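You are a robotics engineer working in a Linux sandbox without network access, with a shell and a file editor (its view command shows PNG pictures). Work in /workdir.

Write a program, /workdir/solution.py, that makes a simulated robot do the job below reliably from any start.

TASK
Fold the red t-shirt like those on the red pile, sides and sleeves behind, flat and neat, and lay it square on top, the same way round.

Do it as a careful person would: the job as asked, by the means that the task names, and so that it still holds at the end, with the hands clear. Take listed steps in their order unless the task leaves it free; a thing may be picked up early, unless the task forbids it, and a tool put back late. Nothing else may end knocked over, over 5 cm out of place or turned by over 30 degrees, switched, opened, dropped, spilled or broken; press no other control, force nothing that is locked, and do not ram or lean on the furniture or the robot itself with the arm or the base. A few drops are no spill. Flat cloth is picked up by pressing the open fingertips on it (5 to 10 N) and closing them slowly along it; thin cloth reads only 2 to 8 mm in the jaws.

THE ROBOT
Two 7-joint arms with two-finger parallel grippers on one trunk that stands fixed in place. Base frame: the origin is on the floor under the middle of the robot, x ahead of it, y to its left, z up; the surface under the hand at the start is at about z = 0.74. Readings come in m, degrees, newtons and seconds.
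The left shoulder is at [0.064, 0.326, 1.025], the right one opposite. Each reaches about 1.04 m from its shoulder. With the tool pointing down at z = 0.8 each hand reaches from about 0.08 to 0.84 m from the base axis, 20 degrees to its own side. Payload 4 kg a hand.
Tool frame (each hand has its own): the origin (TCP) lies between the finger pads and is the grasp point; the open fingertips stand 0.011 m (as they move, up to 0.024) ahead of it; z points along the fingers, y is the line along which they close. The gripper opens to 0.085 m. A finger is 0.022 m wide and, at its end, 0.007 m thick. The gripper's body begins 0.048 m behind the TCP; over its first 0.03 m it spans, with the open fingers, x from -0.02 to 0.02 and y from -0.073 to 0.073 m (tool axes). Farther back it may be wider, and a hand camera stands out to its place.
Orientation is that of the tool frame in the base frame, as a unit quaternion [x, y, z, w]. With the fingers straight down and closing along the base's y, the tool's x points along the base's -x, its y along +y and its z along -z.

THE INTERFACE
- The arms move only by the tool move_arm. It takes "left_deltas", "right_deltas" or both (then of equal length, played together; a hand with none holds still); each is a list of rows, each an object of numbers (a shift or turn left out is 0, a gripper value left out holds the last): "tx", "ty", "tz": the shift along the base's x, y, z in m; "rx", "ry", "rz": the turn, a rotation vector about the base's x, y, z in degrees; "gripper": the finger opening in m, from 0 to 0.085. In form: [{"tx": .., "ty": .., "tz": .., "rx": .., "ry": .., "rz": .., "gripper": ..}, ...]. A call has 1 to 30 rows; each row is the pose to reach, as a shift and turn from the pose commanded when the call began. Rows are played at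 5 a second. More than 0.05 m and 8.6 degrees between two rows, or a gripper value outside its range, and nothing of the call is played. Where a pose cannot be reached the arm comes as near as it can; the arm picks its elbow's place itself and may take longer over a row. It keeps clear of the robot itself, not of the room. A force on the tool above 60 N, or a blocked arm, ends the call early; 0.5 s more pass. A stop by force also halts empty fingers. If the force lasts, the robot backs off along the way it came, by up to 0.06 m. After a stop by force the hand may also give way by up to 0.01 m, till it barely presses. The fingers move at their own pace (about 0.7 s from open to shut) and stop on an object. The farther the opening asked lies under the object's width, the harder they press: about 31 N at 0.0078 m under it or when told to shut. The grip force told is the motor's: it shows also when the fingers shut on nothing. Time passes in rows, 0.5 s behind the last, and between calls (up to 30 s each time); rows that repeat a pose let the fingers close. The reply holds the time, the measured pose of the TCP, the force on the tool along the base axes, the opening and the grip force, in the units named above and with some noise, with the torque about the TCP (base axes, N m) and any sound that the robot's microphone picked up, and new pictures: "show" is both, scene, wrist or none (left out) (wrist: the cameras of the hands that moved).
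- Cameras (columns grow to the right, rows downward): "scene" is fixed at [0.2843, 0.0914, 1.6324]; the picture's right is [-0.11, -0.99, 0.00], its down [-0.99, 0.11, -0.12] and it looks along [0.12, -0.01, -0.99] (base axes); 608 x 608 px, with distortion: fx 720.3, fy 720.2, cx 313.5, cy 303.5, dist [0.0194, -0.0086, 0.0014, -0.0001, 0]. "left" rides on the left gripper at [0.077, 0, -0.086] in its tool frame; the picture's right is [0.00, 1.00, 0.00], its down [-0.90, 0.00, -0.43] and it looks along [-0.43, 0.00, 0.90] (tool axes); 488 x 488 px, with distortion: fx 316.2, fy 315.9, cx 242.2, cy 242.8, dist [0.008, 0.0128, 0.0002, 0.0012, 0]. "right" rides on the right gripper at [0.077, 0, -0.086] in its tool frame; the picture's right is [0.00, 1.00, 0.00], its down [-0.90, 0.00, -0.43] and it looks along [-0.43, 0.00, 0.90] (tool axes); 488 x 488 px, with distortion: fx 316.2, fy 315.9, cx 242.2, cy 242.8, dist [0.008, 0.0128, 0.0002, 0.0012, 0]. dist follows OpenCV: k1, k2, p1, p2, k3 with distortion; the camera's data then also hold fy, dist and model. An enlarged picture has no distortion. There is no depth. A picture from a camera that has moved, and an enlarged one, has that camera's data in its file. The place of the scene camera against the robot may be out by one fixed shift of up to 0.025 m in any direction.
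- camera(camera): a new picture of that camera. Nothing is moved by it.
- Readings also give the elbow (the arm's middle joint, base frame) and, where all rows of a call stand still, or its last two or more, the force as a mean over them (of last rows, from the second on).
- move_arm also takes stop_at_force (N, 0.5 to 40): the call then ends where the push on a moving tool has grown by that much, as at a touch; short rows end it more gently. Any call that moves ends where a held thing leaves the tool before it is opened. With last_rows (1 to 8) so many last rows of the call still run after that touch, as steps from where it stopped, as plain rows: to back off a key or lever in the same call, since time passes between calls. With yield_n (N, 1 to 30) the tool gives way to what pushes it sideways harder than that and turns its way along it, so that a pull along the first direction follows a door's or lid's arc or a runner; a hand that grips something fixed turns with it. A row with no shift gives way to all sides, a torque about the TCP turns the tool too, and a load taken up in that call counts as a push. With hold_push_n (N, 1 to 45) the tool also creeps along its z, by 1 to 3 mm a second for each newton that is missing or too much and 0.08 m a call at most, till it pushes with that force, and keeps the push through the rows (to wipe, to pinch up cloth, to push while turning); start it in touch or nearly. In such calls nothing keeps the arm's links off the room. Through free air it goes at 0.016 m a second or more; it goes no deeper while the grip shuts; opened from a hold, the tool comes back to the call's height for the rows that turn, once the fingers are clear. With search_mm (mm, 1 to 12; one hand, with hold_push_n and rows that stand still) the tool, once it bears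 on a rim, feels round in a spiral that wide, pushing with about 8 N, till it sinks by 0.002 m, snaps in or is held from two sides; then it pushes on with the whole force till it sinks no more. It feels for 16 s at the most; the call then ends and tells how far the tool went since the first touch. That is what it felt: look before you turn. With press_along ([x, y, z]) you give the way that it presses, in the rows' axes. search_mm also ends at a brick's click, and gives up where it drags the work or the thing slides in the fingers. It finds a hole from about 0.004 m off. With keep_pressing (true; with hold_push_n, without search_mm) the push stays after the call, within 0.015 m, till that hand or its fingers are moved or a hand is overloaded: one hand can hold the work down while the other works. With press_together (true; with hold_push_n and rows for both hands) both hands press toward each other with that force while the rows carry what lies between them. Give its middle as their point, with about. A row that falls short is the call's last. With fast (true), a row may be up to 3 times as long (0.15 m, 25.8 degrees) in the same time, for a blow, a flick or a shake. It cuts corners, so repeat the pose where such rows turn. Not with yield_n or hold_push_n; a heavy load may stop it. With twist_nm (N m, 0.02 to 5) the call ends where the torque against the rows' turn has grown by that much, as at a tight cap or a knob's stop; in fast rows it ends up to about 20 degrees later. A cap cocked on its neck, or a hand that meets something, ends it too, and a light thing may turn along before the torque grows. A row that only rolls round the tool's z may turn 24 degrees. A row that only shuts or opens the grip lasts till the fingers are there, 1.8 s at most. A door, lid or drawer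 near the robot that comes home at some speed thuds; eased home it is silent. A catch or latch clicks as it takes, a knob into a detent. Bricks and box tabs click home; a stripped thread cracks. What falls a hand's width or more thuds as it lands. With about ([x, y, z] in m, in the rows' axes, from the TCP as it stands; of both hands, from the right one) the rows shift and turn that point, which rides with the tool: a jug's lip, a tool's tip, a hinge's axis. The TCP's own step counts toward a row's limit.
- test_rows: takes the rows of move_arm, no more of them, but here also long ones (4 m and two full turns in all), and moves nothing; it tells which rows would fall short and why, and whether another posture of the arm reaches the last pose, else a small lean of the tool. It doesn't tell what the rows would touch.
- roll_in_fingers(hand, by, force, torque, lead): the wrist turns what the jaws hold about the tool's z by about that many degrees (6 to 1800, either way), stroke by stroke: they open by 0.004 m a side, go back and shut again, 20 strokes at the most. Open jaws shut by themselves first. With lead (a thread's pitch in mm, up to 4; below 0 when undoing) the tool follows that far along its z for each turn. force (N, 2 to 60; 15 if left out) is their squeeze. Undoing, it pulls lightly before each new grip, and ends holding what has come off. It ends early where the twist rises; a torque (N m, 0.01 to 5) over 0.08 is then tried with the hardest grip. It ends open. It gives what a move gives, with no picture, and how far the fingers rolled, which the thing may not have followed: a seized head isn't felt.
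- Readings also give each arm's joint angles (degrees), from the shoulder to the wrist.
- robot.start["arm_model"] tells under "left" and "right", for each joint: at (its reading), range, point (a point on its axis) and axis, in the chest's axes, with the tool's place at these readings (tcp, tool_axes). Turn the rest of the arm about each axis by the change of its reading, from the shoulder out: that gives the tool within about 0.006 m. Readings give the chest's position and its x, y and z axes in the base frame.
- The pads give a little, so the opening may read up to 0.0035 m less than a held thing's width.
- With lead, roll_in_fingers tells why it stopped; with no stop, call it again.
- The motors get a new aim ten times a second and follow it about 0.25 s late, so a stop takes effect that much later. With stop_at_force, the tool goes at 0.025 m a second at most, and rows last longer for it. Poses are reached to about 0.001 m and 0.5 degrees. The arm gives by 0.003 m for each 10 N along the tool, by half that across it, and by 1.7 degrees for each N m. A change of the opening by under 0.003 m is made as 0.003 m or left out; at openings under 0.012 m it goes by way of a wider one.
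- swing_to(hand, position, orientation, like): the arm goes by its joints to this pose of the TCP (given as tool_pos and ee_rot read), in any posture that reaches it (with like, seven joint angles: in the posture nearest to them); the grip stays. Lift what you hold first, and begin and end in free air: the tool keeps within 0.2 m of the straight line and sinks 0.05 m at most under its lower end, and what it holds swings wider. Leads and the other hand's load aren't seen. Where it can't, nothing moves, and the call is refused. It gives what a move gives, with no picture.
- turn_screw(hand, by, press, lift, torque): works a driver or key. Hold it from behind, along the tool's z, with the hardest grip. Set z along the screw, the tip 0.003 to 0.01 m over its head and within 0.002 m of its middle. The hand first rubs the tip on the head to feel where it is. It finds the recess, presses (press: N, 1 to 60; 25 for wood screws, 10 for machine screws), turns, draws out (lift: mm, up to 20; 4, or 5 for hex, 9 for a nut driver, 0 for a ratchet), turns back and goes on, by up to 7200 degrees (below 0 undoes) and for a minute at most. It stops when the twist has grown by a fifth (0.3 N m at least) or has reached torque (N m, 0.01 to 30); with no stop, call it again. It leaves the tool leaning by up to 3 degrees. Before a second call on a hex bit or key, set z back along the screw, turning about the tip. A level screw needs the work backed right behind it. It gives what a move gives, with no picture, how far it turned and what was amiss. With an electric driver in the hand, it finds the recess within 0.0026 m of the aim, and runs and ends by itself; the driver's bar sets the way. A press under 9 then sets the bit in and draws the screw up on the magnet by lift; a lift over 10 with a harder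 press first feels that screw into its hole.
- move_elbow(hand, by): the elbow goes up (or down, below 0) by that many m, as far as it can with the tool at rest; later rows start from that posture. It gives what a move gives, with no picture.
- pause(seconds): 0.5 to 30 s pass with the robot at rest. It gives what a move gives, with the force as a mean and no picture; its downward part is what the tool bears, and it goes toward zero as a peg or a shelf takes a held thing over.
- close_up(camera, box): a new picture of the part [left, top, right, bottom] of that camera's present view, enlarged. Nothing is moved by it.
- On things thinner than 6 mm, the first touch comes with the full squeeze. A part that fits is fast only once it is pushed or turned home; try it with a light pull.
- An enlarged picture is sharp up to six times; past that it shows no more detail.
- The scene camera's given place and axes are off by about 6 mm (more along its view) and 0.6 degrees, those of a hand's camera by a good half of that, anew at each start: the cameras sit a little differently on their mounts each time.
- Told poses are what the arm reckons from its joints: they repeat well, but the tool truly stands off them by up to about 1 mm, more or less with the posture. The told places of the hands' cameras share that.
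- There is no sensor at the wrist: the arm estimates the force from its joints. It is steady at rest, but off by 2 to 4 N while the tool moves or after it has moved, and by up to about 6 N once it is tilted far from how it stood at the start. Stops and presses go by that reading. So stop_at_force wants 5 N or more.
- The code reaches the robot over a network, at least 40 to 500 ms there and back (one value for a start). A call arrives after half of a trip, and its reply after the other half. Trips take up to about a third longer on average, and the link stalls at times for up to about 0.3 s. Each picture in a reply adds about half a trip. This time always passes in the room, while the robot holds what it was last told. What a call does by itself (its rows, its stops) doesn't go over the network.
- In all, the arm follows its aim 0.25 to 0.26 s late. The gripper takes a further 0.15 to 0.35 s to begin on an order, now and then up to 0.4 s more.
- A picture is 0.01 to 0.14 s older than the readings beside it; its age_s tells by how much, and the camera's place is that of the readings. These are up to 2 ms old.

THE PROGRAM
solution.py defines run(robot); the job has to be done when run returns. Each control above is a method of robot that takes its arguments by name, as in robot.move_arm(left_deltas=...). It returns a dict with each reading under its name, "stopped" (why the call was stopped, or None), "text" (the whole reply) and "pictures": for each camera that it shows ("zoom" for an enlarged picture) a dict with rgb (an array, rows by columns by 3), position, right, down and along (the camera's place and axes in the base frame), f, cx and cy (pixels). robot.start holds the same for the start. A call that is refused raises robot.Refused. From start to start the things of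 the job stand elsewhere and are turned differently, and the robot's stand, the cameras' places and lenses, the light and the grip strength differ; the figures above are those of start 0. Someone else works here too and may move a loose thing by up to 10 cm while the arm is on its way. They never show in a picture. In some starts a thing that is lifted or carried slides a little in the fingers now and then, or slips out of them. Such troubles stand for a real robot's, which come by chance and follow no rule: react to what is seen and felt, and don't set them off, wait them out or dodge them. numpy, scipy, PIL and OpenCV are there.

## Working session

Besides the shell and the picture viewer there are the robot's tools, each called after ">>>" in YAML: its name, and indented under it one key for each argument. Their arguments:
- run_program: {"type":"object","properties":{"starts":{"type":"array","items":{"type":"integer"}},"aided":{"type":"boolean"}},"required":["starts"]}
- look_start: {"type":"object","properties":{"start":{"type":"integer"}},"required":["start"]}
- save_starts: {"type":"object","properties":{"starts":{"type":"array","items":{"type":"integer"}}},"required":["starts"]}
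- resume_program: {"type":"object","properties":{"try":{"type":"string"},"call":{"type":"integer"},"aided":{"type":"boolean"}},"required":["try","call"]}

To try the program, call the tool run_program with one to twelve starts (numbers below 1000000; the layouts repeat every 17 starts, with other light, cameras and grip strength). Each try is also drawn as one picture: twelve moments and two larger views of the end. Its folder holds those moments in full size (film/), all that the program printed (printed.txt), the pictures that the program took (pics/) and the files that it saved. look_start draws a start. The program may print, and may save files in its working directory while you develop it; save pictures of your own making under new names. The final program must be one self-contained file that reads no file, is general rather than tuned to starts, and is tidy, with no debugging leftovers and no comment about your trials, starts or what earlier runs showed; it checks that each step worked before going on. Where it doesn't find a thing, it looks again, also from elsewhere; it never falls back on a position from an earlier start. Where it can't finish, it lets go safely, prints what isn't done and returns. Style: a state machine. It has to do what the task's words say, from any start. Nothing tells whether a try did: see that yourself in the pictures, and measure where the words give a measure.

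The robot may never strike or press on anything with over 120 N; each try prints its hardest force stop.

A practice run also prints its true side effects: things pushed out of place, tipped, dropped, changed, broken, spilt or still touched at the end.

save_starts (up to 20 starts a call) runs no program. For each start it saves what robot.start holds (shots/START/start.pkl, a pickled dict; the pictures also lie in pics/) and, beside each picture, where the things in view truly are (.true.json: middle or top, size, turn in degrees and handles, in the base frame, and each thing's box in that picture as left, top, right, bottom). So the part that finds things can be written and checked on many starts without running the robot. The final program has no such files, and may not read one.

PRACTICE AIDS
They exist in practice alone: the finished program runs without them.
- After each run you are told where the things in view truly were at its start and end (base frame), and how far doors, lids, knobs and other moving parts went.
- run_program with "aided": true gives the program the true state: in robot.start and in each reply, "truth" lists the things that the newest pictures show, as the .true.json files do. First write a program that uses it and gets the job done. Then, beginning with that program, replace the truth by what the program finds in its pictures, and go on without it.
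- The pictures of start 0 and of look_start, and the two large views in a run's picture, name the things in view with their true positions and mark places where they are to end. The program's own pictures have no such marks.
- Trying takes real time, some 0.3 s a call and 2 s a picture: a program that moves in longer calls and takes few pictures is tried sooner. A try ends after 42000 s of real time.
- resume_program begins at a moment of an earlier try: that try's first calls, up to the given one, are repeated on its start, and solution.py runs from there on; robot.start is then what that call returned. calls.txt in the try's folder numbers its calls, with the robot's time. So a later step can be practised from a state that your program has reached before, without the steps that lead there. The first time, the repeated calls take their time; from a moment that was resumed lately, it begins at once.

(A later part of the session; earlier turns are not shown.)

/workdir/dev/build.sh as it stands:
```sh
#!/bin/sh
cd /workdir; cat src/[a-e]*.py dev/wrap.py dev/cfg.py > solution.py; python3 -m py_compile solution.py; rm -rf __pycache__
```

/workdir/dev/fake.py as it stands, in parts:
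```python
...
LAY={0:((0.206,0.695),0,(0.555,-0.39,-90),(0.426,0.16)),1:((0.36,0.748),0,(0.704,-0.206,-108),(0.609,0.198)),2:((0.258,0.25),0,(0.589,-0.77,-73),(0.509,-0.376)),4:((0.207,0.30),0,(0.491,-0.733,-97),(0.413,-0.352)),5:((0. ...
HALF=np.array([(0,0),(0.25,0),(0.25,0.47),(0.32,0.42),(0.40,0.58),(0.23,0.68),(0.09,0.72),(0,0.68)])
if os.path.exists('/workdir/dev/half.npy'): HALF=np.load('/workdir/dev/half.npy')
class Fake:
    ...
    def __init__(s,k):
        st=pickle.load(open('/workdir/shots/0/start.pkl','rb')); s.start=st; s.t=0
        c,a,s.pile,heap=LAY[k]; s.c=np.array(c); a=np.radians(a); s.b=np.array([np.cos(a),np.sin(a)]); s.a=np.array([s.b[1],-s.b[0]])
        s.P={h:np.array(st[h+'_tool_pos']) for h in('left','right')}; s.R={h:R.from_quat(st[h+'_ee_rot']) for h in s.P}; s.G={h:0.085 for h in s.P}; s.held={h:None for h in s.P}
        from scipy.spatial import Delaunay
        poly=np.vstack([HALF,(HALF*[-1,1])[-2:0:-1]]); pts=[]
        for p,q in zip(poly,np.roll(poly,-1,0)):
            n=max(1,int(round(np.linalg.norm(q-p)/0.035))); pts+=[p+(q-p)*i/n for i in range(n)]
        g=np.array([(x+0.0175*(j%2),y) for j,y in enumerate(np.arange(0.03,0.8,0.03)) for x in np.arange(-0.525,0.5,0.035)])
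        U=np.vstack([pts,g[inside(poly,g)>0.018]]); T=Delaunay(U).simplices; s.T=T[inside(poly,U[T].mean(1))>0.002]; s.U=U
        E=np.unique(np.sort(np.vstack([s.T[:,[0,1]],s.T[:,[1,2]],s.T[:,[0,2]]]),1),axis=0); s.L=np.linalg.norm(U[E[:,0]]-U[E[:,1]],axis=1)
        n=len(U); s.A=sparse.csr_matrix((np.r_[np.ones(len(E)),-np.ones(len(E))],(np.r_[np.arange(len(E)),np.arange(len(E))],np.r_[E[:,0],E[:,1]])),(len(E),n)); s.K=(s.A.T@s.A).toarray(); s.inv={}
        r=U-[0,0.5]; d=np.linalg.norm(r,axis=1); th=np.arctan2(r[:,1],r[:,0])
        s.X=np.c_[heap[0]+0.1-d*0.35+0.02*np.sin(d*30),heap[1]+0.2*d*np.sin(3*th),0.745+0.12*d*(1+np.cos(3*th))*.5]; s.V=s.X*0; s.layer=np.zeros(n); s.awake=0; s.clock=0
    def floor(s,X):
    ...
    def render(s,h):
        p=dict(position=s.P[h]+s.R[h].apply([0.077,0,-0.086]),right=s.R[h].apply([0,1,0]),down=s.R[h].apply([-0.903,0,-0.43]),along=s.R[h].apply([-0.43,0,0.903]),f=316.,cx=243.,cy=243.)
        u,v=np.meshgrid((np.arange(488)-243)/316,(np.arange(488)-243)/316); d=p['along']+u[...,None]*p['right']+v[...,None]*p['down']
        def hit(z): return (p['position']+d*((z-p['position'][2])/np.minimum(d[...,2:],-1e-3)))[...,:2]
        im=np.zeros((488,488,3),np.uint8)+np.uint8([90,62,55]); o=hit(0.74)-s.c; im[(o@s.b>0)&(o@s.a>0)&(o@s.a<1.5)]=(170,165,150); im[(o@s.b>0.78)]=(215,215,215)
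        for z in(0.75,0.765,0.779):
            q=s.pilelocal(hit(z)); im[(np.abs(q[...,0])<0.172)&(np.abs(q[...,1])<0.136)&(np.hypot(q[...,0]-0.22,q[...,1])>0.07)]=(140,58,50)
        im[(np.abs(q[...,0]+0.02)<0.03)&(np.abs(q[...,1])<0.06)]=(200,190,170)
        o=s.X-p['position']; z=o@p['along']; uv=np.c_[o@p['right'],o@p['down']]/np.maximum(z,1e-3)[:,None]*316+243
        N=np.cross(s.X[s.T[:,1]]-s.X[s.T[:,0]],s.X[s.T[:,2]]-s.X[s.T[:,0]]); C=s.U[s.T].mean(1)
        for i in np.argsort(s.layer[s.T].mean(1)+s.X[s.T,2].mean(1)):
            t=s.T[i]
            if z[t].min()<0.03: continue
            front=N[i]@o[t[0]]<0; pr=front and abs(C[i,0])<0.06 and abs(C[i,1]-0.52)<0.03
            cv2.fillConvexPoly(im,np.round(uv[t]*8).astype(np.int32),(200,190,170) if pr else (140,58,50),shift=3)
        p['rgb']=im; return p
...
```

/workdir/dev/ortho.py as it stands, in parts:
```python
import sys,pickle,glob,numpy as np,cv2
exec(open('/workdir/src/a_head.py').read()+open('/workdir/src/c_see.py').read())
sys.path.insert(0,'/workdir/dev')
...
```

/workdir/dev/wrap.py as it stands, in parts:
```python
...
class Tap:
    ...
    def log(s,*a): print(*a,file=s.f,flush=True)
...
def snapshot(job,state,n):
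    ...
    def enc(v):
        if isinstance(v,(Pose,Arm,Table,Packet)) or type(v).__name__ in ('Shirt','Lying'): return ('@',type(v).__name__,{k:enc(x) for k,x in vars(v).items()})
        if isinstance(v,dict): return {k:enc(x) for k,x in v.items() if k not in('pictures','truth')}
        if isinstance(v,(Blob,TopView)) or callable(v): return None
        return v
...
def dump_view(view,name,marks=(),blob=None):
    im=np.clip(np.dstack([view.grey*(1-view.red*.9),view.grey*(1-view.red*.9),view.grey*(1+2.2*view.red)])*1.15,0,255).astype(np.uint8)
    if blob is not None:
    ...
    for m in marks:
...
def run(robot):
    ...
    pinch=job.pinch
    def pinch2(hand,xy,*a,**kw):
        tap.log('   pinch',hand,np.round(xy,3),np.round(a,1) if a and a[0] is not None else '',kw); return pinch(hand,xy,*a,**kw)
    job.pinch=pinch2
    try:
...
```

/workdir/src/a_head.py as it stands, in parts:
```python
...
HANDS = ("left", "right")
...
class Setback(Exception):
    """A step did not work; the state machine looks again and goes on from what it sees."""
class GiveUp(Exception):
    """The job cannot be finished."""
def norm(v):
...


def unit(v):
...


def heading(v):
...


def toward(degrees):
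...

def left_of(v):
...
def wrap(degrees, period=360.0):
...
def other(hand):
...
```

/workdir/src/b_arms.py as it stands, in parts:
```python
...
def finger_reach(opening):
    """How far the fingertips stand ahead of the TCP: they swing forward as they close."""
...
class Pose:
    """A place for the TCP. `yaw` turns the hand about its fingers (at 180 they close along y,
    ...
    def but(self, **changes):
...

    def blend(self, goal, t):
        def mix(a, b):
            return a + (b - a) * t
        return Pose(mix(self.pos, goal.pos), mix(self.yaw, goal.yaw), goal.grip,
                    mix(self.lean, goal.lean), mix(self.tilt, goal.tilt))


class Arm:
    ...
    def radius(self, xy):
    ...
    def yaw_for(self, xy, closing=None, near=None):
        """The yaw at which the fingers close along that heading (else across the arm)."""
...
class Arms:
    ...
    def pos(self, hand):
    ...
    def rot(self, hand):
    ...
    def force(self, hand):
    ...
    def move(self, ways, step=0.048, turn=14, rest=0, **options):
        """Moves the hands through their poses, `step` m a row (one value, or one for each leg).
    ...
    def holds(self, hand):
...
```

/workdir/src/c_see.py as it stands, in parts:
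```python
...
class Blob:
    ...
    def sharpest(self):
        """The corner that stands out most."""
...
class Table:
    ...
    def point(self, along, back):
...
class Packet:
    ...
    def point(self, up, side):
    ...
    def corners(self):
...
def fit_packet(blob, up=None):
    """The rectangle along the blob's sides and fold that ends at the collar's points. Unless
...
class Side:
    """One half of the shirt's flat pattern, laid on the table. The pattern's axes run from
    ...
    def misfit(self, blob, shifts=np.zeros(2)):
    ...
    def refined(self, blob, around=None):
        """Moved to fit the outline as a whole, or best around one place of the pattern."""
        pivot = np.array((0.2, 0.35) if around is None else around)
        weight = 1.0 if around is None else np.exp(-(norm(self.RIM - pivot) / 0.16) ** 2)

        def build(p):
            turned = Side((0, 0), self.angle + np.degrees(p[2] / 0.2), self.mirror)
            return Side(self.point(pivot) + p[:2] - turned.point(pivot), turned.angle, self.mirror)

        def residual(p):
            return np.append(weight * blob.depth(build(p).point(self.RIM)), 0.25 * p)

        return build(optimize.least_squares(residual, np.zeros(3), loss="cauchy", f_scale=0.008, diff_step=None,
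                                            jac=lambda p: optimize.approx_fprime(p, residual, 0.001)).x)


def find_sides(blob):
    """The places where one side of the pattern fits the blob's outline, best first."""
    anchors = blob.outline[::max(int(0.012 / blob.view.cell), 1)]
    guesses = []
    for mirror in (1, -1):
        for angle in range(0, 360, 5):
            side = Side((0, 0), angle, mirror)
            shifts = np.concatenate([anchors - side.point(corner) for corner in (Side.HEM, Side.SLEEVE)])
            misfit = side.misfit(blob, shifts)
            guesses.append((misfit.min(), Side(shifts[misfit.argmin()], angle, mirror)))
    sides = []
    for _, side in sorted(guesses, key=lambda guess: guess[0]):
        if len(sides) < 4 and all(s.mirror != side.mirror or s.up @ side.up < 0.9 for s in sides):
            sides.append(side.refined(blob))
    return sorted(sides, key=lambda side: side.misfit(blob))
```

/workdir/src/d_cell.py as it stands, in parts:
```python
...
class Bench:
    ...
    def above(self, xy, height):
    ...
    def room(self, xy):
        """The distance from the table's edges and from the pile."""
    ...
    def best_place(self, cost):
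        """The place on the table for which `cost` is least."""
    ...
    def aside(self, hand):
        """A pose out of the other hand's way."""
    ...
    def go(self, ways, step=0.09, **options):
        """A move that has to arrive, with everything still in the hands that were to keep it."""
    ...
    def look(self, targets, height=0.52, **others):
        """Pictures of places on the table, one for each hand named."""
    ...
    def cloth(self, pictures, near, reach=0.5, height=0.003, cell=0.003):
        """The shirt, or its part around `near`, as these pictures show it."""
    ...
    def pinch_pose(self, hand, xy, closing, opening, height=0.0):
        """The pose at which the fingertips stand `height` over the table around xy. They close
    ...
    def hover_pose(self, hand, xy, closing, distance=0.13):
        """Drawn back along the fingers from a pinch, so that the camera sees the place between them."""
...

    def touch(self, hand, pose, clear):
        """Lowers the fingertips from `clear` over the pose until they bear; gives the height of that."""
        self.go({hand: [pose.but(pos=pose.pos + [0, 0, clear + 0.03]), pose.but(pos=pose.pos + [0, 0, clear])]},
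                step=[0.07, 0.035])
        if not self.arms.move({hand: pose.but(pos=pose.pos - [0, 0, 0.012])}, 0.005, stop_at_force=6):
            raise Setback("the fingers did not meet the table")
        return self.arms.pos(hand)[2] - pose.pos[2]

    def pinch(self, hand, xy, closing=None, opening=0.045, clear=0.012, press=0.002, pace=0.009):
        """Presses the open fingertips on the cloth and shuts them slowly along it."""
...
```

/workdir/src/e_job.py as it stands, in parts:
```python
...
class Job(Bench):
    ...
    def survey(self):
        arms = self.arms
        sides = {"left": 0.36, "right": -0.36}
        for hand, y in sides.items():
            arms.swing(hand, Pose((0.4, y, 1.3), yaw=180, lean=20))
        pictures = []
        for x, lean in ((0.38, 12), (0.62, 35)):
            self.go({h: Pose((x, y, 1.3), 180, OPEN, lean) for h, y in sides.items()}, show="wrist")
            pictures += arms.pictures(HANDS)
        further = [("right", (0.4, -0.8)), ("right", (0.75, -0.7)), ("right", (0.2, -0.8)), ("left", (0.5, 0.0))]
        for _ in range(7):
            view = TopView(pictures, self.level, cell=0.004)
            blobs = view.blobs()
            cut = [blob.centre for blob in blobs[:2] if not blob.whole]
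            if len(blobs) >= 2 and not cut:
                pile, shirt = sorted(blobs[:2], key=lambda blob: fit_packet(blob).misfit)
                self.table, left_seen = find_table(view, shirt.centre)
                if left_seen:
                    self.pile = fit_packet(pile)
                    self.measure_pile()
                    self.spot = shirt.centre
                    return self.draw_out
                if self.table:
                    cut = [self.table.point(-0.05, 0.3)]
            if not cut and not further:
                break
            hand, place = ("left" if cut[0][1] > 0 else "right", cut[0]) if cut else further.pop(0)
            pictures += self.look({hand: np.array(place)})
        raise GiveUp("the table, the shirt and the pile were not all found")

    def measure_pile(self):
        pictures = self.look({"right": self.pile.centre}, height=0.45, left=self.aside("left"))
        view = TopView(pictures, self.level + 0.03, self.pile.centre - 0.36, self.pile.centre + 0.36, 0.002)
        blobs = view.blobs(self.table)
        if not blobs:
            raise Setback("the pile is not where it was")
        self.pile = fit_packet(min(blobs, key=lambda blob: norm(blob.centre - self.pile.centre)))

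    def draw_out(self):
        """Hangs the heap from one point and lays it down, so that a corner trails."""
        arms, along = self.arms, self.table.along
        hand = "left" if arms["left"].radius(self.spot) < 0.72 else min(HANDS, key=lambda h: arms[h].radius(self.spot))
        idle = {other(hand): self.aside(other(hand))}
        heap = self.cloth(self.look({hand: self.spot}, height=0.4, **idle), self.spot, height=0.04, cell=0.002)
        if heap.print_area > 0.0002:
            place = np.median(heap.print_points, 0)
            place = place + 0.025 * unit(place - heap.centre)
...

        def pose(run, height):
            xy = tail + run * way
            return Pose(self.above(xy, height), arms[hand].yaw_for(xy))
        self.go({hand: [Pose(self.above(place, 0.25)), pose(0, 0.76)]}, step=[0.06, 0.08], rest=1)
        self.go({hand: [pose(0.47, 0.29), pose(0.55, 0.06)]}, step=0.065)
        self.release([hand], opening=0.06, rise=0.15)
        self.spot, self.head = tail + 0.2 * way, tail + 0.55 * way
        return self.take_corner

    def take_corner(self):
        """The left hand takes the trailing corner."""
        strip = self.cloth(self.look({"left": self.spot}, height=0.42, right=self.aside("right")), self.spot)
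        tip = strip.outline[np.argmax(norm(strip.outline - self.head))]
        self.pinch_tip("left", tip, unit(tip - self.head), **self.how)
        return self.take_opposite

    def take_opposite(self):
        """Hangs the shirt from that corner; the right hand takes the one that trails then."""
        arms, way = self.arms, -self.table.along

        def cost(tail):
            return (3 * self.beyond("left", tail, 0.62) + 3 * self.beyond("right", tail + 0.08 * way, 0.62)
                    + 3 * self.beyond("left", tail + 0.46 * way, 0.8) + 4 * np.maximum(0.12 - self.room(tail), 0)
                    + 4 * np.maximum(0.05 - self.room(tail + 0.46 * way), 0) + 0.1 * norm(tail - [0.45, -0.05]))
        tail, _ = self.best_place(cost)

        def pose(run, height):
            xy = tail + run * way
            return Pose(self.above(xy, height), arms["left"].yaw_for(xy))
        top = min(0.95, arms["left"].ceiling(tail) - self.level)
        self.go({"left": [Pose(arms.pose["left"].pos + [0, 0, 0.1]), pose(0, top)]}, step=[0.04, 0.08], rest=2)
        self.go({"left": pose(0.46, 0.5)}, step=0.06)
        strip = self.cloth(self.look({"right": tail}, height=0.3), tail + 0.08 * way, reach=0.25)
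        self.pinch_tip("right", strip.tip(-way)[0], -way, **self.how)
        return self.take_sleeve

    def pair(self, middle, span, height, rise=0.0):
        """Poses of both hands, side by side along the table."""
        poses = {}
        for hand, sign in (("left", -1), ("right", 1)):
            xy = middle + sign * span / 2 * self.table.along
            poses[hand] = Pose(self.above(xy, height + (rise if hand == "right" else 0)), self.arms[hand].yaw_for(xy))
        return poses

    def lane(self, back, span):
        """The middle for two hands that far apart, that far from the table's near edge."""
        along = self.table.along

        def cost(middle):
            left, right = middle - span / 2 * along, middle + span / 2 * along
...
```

View /workdir/dev/g.png

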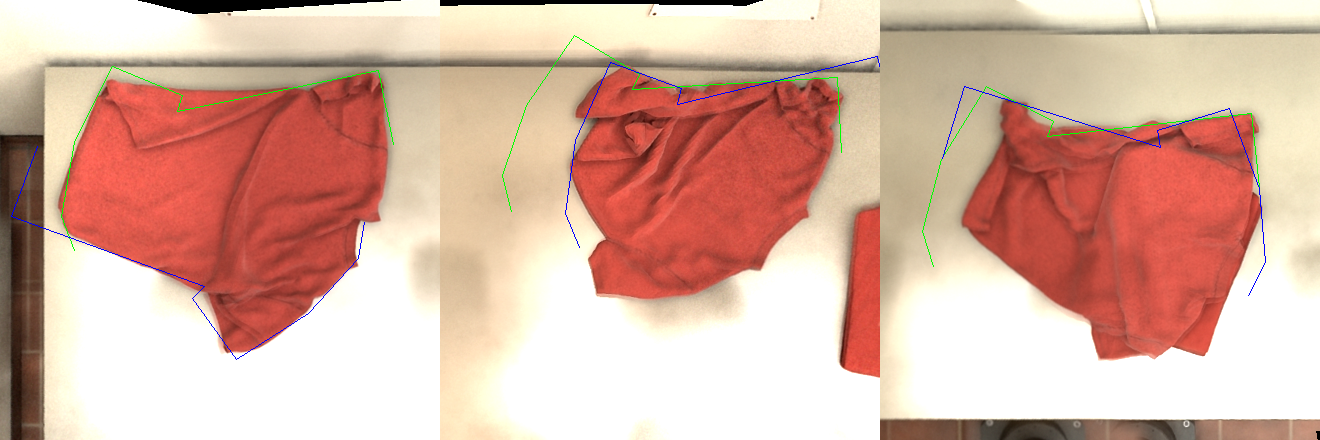

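```bash
cd /workdir; python3 - <<'E'
s=open('src/c_see.py').read()
s=s.replace('''def find_sides(blob):
    """The places where one side of the pattern fits the blob's outline, best first."""''','''def find_sides(blob, up=None, out=None):
    """The places where one side of the pattern fits the blob's outline, best first; only
    those that face about `up` and `out`, if these are given."""''')
s=s.replace('''            side = Side((0, 0), angle, mirror)
            shifts''','''            side = Side((0, 0), angle, mirror)
            if up is not None and min(side.up @ up, side.out @ out) < 0.7:
                continue
            shifts''').replace(", diff_step=None,",",")
open('src/c_see.py','w').write(s)

s=open('src/d_cell.py').read()
a=s.index('    def touch(self')
s=s[:a]+'''    def pinch(self, places, opening=0.04, thick=0.002):
        """Presses the open fingertips on the cloth and shuts them slowly along it.
        `places` holds for each hand the point and the heading along which to close."""
        poses = {hand: self.pinch_pose(hand, xy, closing, opening) for hand, (xy, closing) in places.items()}
        self.go({hand: [pose.raised(thick + 0.05), pose.raised(thick + 0.012)] for hand, pose in poses.items()},
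                step=[0.09, 0.04])
        ways = {}
        grips = np.linspace(opening, 0, int(np.ceil(opening / 0.011)) + 1)[1:]
        for hand, pose in poses.items():
            if not self.arms.move({hand: pose.raised(-0.014)}, 0.005, stop_at_force=6):
                raise Setback("the fingers did not meet the table")
            ways[hand] = [self.arms.pose[hand].raised(finger_reach(grip) - finger_reach(opening) - 0.002
                                                      + 0.0006 * (k % 2)).but(grip=grip) for k, grip in enumerate(grips)]
        self.go(ways, step=0.04)
        for hand in places:
            if not self.arms.holds(hand):
                raise Setback(f"the {hand} hand pinched nothing")

    def pinch_tips(self, tips, inset=0.022, thick=0.002):
        """Looks closely at corners of the cloth and pinches them.
        `tips` holds for each hand the corner and the way that it points."""
        for _ in range(3):
            self.go({hand: self.hover_pose(hand, tip, heading(way) + 90) for hand, (tip, way) in tips.items()},
                    show="wrist")
            places, moved = {}, {}
            for hand, (tip, way) in tips.items():
                blob = self.cloth(self.arms.pictures([hand]), tip, reach=0.14, height=0.006, cell=0.0015)
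                tip, inward, cut = blob.tip(way)
                moved[hand] = (tip, way)
                if not cut:
                    places[hand] = (tip + inset * inward, heading(inward) + 90)
            if len(places) == len(tips):
                return self.pinch(places, thick=thick)
            tips = moved
        raise Setback("the corner is not where it was seen")

    def release(self, hands, opening=0.035, rise=0.1):
        """Opens the fingers where they are and draws them back off the cloth."""
        ways = {}
        for hand in hands:
            pose = self.arms.pose[hand]
            away = unit([0, 0, 1] - self.arms.rot(hand).apply([0, 0, 1]))
            ways[hand] = [pose.but(pos=pose.pos + way * away, grip=opening) for way in (0.001, 0.002, 0.005, 0.025, rise)]
        self.go(ways, step=[0.04] * 4 + [0.08])

    def tension(self):
        """How hard the cloth between the hands pulls them together."""
        way = unit(self.arms.pos("right") - self.arms.pos("left"))
        return float((self.arms.force("left") - self.arms.force("right")) @ way / 2)

    def held(self, hand, xy, height, **pose):
        """A pose for a hand that carries cloth."""
        return Pose(self.above(xy, height), **pose)

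    def lift(self, hands, height=0.06):
        return {hand: self.arms.pose[hand].raised(height) for hand in hands}

    @staticmethod
    def through(*stations):
        """The ways of the hands through stations, each of which has a pose for every hand."""
        return {hand: [station[hand] for station in stations] for hand in stations[0]}

    def lane(self, offsets, extent, x):
        """Where along the table to put cloth that spreads over `extent` from there, so that the
        hands, at their `offsets` from there, reach best when they are about x ahead."""
        free = self.table.local(self.pile.corners())[0].min()
        along = np.arange(-0.2, 1.6, 0.01)
        cost = 6 * (np.maximum(0.03 - along - min(extent), 0) + np.maximum(along + max(extent) + 0.04 - free, 0))
        back = np.clip(self.table.local([x, 0])[1], 0.1, 0.6)
        cost += np.max([self.arms[hand].radius(self.table.point(along + offset, back + 0 * along))
                        for hand, offset in offsets.items()], axis=0)
        return along[np.argmin(cost)]

    def back_limits(self, hand, along, radius):
        """The nearest and the farthest distance from the table's front edge at which that hand can work."""
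        back = np.arange(-0.15, self.table.depth - 0.07, 0.005)
        beyond = self.beyond(hand, self.table.point(along + 0 * back, back), radius)
        back = back[beyond <= beyond.min()]
        return back[0], back[-1]
'''
open('src/d_cell.py','w').write(s)
s=open('src/b_arms.py').read()
s=s.replace('''    def blend(self''','''    def raised(self, by):
        return self.but(pos=self.pos + [0, 0, by])

    def blend(self''')
open('src/b_arms.py','w').write(s)

s=open('src/e_job.py').read()
s=s.replace("return self.draw_out","return self.take_corner")
a=s.index('    def draw_out')
s=s[:a]+'''    def take_corner(self):
        """One hand takes the corner that stands out most from the heap."""
        arms = self.arms
        hand = "left" if arms["left"].radius(self.spot) < 0.86 else "right"
        idle = {other(hand): self.aside(other(hand))}
        heap = self.cloth(self.look({hand: self.spot}, height=0.42, **idle), self.spot, height=0.008, cell=0.002)
        tip = heap.sharpest()
        way = unit(tip - heap.points[norm(heap.points - tip) < 0.04].mean(0))
        self.pinch({hand: (tip - 0.018 * way, heading(way) + 90)}, thick=0.008)
        self.first = hand
        return self.take_opposite

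    def take_opposite(self):
        """Hangs the shirt from that corner and lays out its lower end; the other hand takes the tip."""
        arms, first, second = self.arms, self.first, other(self.first)
        way = self.table.along * (-1 if first == "left" else 1)

        def cost(tail):
            return (3 * self.beyond(first, tail, 0.76) + 3 * self.beyond(second, tail + 0.12 * way, 0.6)
                    + 3 * self.beyond(first, tail + 0.54 * way, 0.8) + 4 * np.maximum(0.12 - self.room(tail), 0)
                    + 4 * np.maximum(0.03 - self.room(tail + 0.54 * way), 0) + 0.1 * norm(tail + 0.2 * way - [0.45, 0]))
        tail, _ = self.best_place(cost)

        def pose(run, height):
            xy = tail + run * way
            return self.held(first, xy, height, yaw=arms[first].yaw_for(xy))
        self.go({first: [arms.pose[first].raised(0.12), pose(0, 0.8)]}, step=[0.05, 0.09], rest=1)
        self.go({first: pose(0.54, 0.3)}, step=0.06)
        guess = tail + 0.1 * way
        strip = self.cloth(self.look({second: guess}, height=0.33), guess, reach=0.3)
        self.pinch_tips({second: (strip.tip(-way)[0], -way)}, thick=0.004)
        return self.take_sleeve

    def abreast(self, places, back, height):
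        """Poses of both hands, each at its place along the table; `back` and `height` may differ for them."""
        poses = {}
        for hand, along in places.items():
            xy = self.table.point(along, back[hand] if isinstance(back, dict) else back)
            poses[hand] = self.held(hand, xy, height[hand] if isinstance(height, dict) else height,
                                    yaw=self.arms[hand].yaw_for(xy))
        return poses

    def take_sleeve(self):
        """Held by a diagonal, the shirt hangs with its other sleeve lowest: that is laid out and taken."""
        back, span = self.table.back, 0.68
        left = self.lane({"left": 0, "right": span}, (0, span), 0.6)
        places = {"left": left, "right": left + span}
        start = max(0.08, self.back_limits("left", left + span / 2, 2)[0] + 0.04)
        self.go(self.through(self.lift(HANDS, 0.04), self.abreast(places, start, 0.54)), step=[0.04, 0.08], rest=1)
        end = min(start + 0.45, *(self.back_limits(hand, places[hand], 0.88)[1] for hand in HANDS))
        self.go(self.abreast(places, end, 0.11), step=0.055)
        second = other(self.first)
        self.release([second], rise=0.15)
        guess = self.table.point(places[self.first] + (0.24 if second == "right" else -0.24), end - 0.33)
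        flap = self.cloth(self.look({second: guess}, height=0.35), guess, reach=0.3)
        way = unit(-back + 0.35 * self.table.along * (1 if second == "left" else -1))
        self.pinch_tips({second: (flap.tip(way)[0], way)})
        self.hem_hand = self.first
        return self.lay_out

    def lay_out(self):
        """Hangs the shirt from a hem corner and the sleeve on its side, and lays it down away from the robot."""
        hem, sleeve = self.hem_hand, other(self.hem_hand)
        sign = 1 if hem == "left" else -1
        span, rise = self.span, 0.1
        along = self.lane({hem: 0, sleeve: sign * 0.6}, (-0.02 * sign, 0.67 * sign), 0.8)
        places = {hem: along, sleeve: along + sign * span}
        end = min(self.back_limits(hem, places[hem], 0.86)[1] + rise, self.back_limits(sleeve, places[sleeve], 0.89)[1])
        start = max(self.back_limits("left", along + sign * span / 2, 2)[0], end - 0.72)
        self.go(self.through(self.lift(HANDS, 0.04), self.abreast(places, start, {hem: 0.6, sleeve: 0.6 + rise})),
                step=[0.04, 0.08], rest=2)
        slack = np.clip((self.pull - self.tension()) / 400, -0.05, 0.025)
        places[sleeve] += sign * slack
        self.go(self.through(self.abreast(places, start + 0.03, {hem: 0.58, sleeve: 0.58 + rise}),
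                             self.abreast(places, end - rise - 0.02, {hem: 0.06, sleeve: 0.06 + rise}),
                             self.abreast(places, {hem: end - rise, sleeve: end}, 0.04)), step=self.pace)
        self.release(HANDS)
        self.spot = self.table.point(along + sign * 0.32, end - 0.36)
        self.up = sign * self.table.along
        return self.inspect

    def overview(self, centre, backs=(0.16, -0.16), apart=0.2, height=0.48):
        pictures = []
        for back in backs:
            middle = centre + back * self.table.back
            pictures += self.look({"left": middle - apart * self.table.along, "right": middle + apart * self.table.along},
                                  height=height)
        return self.cloth(pictures, centre, reach=0.6)

    def hands_for(self, hem, collar):
        """The hand for the hem's end and that for the collar's."""
        return HANDS if (collar - hem) @ self.table.along > 0 else HANDS[::-1]

    def near_side(self, shirt):
        return find_sides(shirt, self.up, -self.table.back)[0]

    def inspect(self):
        """Finds the near side of the laid shirt. Face down, it is taken by that side and laid again."""
        shirt = self.overview(self.spot)
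        side = self.near_side(shirt)
        hem, collar = self.hands_for(side.point((0, 0)), side.point(Side.NECK))
        self.hem_hand = hem
        self.lays += 1
        if shirt.print_area > 0.002:
            places = {}
            for hand, up, way in ((hem, 0.05, -1), (collar, 0.6, 1)):
                local = side.refined(shirt, (0.16, up))
                edge = shirt.edge(local.point((self.fold, up - 0.05 * way)), way * local.up)
                places[hand] = (edge - 0.02 * way * local.up, heading(local.out))
            self.pinch(places)
            return self.tuck_near_side
        if self.lays > 2:
            raise GiveUp("the print does not show")
        self.pinch_tips({hem: (side.point(Side.HEM), unit(side.out - side.up)),
                         collar: (side.point(Side.SLEEVE), side.out)})
        return self.lay_out

    def tuck_near_side(self):
        """Held along the near fold's line, the side hangs behind; it is laid under the shirt."""
        arms, table = self.arms, self.table
        hem, collar = self.hem_hand, other(self.hem_hand)
        sign = 1 if hem == "left" else -1
        span = 0.62
        along = self.lane({hem: 0, collar: sign * span}, (-0.02 * sign, 0.67 * sign), 0.7)
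        places = {hem: along, collar: along + sign * span}
        end = max(0.05, self.back_limits("left", along + sign * span / 2, 2)[0] + 0.06)
        start = min(end + 0.52, *(self.back_limits(hand, places[hand], 0.88)[1] for hand in HANDS))

        def poses(back, height, lean=0):
            return {hand: pose.but(yaw=arms[hand].yaw_for(pose.pos, heading(table.back), arms.pose[hand].yaw), lean=lean)
                    for hand, pose in self.abreast(places, back, height).items()}
        self.go(self.through(self.lift(HANDS, 0.04), poses(start, 0.53)), step=[0.04, 0.07], rest=2)
        places[collar] += sign * np.clip((self.pull - self.tension()) / 400, -0.05, 0.025)
        if self.zed:
            return None
        self.go(self.through(poses(start - 0.03, 0.5), poses(end + 0.03, 0.06, 20), poses(end, 0.04, 25)), step=self.pace)
        self.release(HANDS)
        self.spot = table.point(along + sign * span / 2, end + 0.16)
        self.up = sign * table.along
        return self.tuck_far_side

    def near_edge(self, strip):
        """A point on the strip's near edge, the way along it to the collar and the way across the strip."""
        stations = np.linspace(-0.24, 0.24, 13)
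        points = np.array([strip.edge(self.spot + k * self.up, -self.table.back) for k in stations])
        slope, middle = np.polyfit(stations, points, 1)
        up = unit(slope)
        return middle, up, left_of(up) * np.sign(left_of(up) @ self.table.back)

    def tuck_far_side(self):
        """Lifts the far fold's line until the side hangs behind it, and lays it under the shirt."""
        arms = self.arms
        strip = self.overview(self.spot, backs=(0.08,))
        middle, up, across = self.near_edge(strip)
        line = middle + (self.pile.width + 0.012) * across
        places = {}
        for hand, way in ((self.hem_hand, -up), (other(self.hem_hand), up)):
            places[hand] = (strip.edge(line, way) - 0.02 * way, heading(across))
        self.pinch(places)
        gripped = {hand: arms.pose[hand] for hand in HANDS}

        def poses(run, height):
            return {hand: pose.but(pos=self.above(pose.pos[:2] + run * across
                                                  + (-1 if hand == self.hem_hand else 1) * self.stretch * up, height), lean=0)
                    for hand, pose in gripped.items()}
        self.go(self.through(poses(-0.02, 0.09), poses(-0.1, 0.19), poses(-0.21, 0.24)), step=0.05, rest=1)
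        self.go(self.through(poses(-0.08, 0.14), poses(0.01, 0.045), poses(0.02, 0.035)), step=0.04)
        self.release(HANDS)
        self.spot, self.up = middle + 0.16 * across, up
        return self.fold_in_half

    def fold_in_half(self):
        """Lifts the strip by its half line, turns it and lays it down with the collar's half on top."""
        arms, pile = self.arms, self.pile
        strip = self.overview(self.spot, backs=(0.0,))
        packet = fit_packet(strip, self.up)
        line = packet.point(packet.length / 2 - pile.length - 0.012, 0)
        places = {}
        for hand, way in (("left", packet.side), ("right", -packet.side)):
            places[hand] = (strip.edge(line, way) - 0.018 * way, heading(packet.up))
        self.pinch(places, thick=0.006)
        half = norm(places["left"][0] - places["right"][0]) / 2 + 0.004
        centre = (places["left"][0] + places["right"][0]) / 2
        yaws = {hand: arms.pose[hand].yaw for hand in HANDS}

        def poses(middle, angle, height, lean=0):
            turn = wrap(angle - heading(packet.up))
            return {hand: self.held(hand, middle + sign * half * left_of(toward(angle)), height,
                                    yaw=yaws[hand] + turn, lean=lean) for hand, sign in (("left", 1), ("right", -1))}
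        direct = arms["left"].radius(pile.corners()[0]) < self.direct
        goal = pile if direct else pile.moved((pile.width + 0.13) * pile.side)
        if not direct:
            goal = goal.moved(max(0.04 - self.table.local(goal.corners())[1].min(), 0.3 - goal.corners()[:, 0].min(), 0) * goal.up)
        floor = 0.04 if direct else 0.0
        end = goal.point(0.005 - goal.length / 2, 0)
        start = end + (goal.length + 0.03) * goal.up
        angles = heading(packet.up) + np.linspace(0, 1, 5) * wrap(heading(pile.up) - heading(packet.up))
        self.go(self.through(poses(centre, angles[0], 0.42),
                             *(poses(centre + k / 4 * (start - centre), angles[k], 0.42 + floor) for k in (1, 2, 3, 4))),
                step=0.06, rest=3)
        self.go(self.through(poses(start - 0.03 * goal.up, angles[4], floor + 0.39),
                             poses(end + 0.03 * goal.up, angles[4], floor + 0.07, 20),
                             poses(end, angles[4], floor + 0.047, 25)), step=0.04)
        self.release(HANDS)
        self.spot = goal.centre
        return self.check if direct else self.carry_to_pile

    def carry_to_pile(self):
        """Takes the packet by its right side and draws it onto the pile."""
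        arms, pile = self.arms, self.pile
        packet = fit_packet(self.cloth(self.look({"right": self.spot}, height=0.42, left=self.aside("left")),
                                       self.spot, height=0.01, cell=0.002), pile.up)
        self.pinch({"right": (packet.point(-0.01, 0.018 - packet.width / 2), heading(packet.up))}, thick=0.012)
        yaw = arms.pose["right"].yaw + wrap(heading(pile.up) - heading(packet.up))
        end = pile.point(-0.01, 0.018 - packet.width / 2)
        self.go({"right": [self.held("right", arms.pos("right")[:2] - 0.05 * packet.side, 0.11),
                           self.held("right", end + 0.25 * pile.side, 0.13, yaw=yaw),
                           self.held("right", end + 0.08 * pile.side, 0.11), self.held("right", end, 0.075)]}, step=0.035)
        self.release(["right"])
        return self.check

    def check(self):
        self.pictures = self.look({"right": self.pile.centre}, height=0.4, left=self.aside("left"))
        return None
'''
s=s.replace('''        self.pile = fit_packet(min(blobs''','''        self.pile = fit_packet(min(blobs''')
open('src/e_job.py','w').write(s)

s=open('dev/wrap.py').read()
s=s.replace('''    def pinch2(hand,xy,*a,**kw):
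        tap.log('   pinch',hand,np.round(xy,3),np.round(a,1) if a and a[0] is not None else '',kw); return pinch(hand,xy,*a,**kw)
''','''    def pinch2(places,*a,**kw):
        tap.log('   pinch',{h:(np.round(p[0],3).tolist(),round(p[1])) for h,p in places.items()},kw); return pinch(places,*a,**kw)
    tension=job.tension
    def tension2():
        t=tension(); tap.log('   tension',round(t,1),'span',round(norm(job.arms.pos('left')-job.arms.pos('right')),3)); return t
    job.tension=tension2
    near_side=job.near_side
    def near2(shirt):
        side=near_side(shirt); tap.log('   side',round(float(side.misfit(shirt)),4),side.point(Side.HEM).round(3),side.point(Side.SLEEVE).round(3),'print',round(shirt.print_area,4),'area',round(shirt.area,3))
        dump_view(shirt.view,f'view_{tap.n:03d}.png',side.point(Side.RIM),shirt); return side
    job.near_side=near2
''')
s=s.replace("'Shirt','Lying'","'Side',")
open('dev/wrap.py','w').write(s)
s=open('dev/fake.py').read()
s=s.replace("HALF=np.array([(0,0),(0.25,0),(0.25,0.47),(0.32,0.42),(0.40,0.58),(0.23,0.68),(0.09,0.72),(0,0.68)])","HALF=np.array([(0,0),(0.23,0),(0.23,0.41),(0.26,0.395),(0.345,0.52),(0.21,0.625),(0.072,0.68),(0,0.667)])").replace("abs(C[i,1]-0.52)","abs(C[i,1]-0.475)")
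s=s.replace("s.V=s.X*0; s.layer","d=np.linalg.norm(U-[0.23*(1 if k%2 else -1),0],axis=1); s.X=np.c_[heap[0]-0.13+0.3*d+0.01*np.sin(40*d),heap[1]+0.13*np.minimum(d*3,1)*np.sin(9*U[:,0]+7*U[:,1]),0.745+0.02*d*(1+np.cos(20*U[:,0]))]; s.V=s.X*0; s.layer")
s=s.replace("(np.hypot(q[...,0]-0.22,q[...,1])>0.07)]","(q[...,0]<np.interp(np.abs(q[...,1]),[0,0.072,0.136],[0.158,0.172,0.145]))]")
s=s.replace("s.t+=7;","s.t+=7;").replace("LAY={0:","LAY={3:((0.21,0.6),0,(0.536,-0.39,-96),(0.41,0.039)),0:")
open('dev/fake.py','w').write(s)
E
cat > dev/cfg.py <<'E'
RESUME=None; RESUME_STATE=None; STOP_AT=None; RECOVER=False; FILM=True
def configure(job,k):
    job.lays=0; job.fold=0.141; job.zed=False; job.stretch=0.006; job.direct=0.92
    job.span=0.48; job.pull=[3,6][k%2]; job.pace=[0.045,0.065][k//2%2]
E
dev/build.sh; export OMP_NUM_THREADS=1; python3 dev/fake.py 0 | cut -c1-150 | uniq | head -30 & python3 dev/fake.py 13 | cut -c1-150 | uniq | head -30; wait;  tail -n 5 /tmp/fake_start{0,13}/log.txt | cut -c1-200; python3 dev/grid.py dev/g.png 6 220 /tmp/fake_start0/view_*.png /tmp/fake_start13/view_*.png
```

```text
setback in inspect no cloth in view
13 done 69
0 done 139
==> /tmp/fake_start0/log.txt <==
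61 130.9s/8 move26 l[0.763,-0.2571,1.2] w4.0 F[0,0,0] g0 J[0] r[0.7629,-0.5221,1.2] w4.0 F[0,0,0] g0 J[0] 
62 134.6s/9 move15 l[0.385,-0.257,0.827] w4.0 F[0,0,0] g0 J[0] r[0.3849,-0.522,0.827] w4.0 F[0,0,0] g0 J[0] 
63 136.3s/9 move5 l[0.3745,-0.238,0.9246] w35.0 F[0,0,0] g0 J[0] r[0.3663,-0.511,0.9246] w35.0 F[0,0,0] g0 J[0] 
== check
64 138.6s/9 move8 l[0.39,0.33,1.19] w85.0 F[0,0,0] g0 J[0] r[0.5539,-0.3895,1.14] w85.0 F[0,0,0] g0 J[0] 

==> /tmp/fake_start13/log.txt <==
28 65.0s/5 move4 l[0.6562,0.2081,1.22] w85.0 F[0,0,0] g0 J[0] r[0.6561,-0.2152,1.22] w85.0 F[0,0,0] g0 J[0] 
29 66.3s/5 move3 l[0.395,0.1961,1.22] w85.0 F[0,0,0] g0 J[0] r[0.395,-0.2039,1.22] w85.0 F[0,0,0] g0 J[0] 
   side 0.0225 [0.878 0.452] [0.404 0.21 ] print 0.0007 area 0.165
30 68.6s/5 move8 l[0.8341,0.4459,0.875] w85.0 F[0,0,0] g0 J[0] r[0.4036,0.2101,0.881] w85.0 F[0,0,0] g0 J[0] 
SETBACK no cloth in view
```

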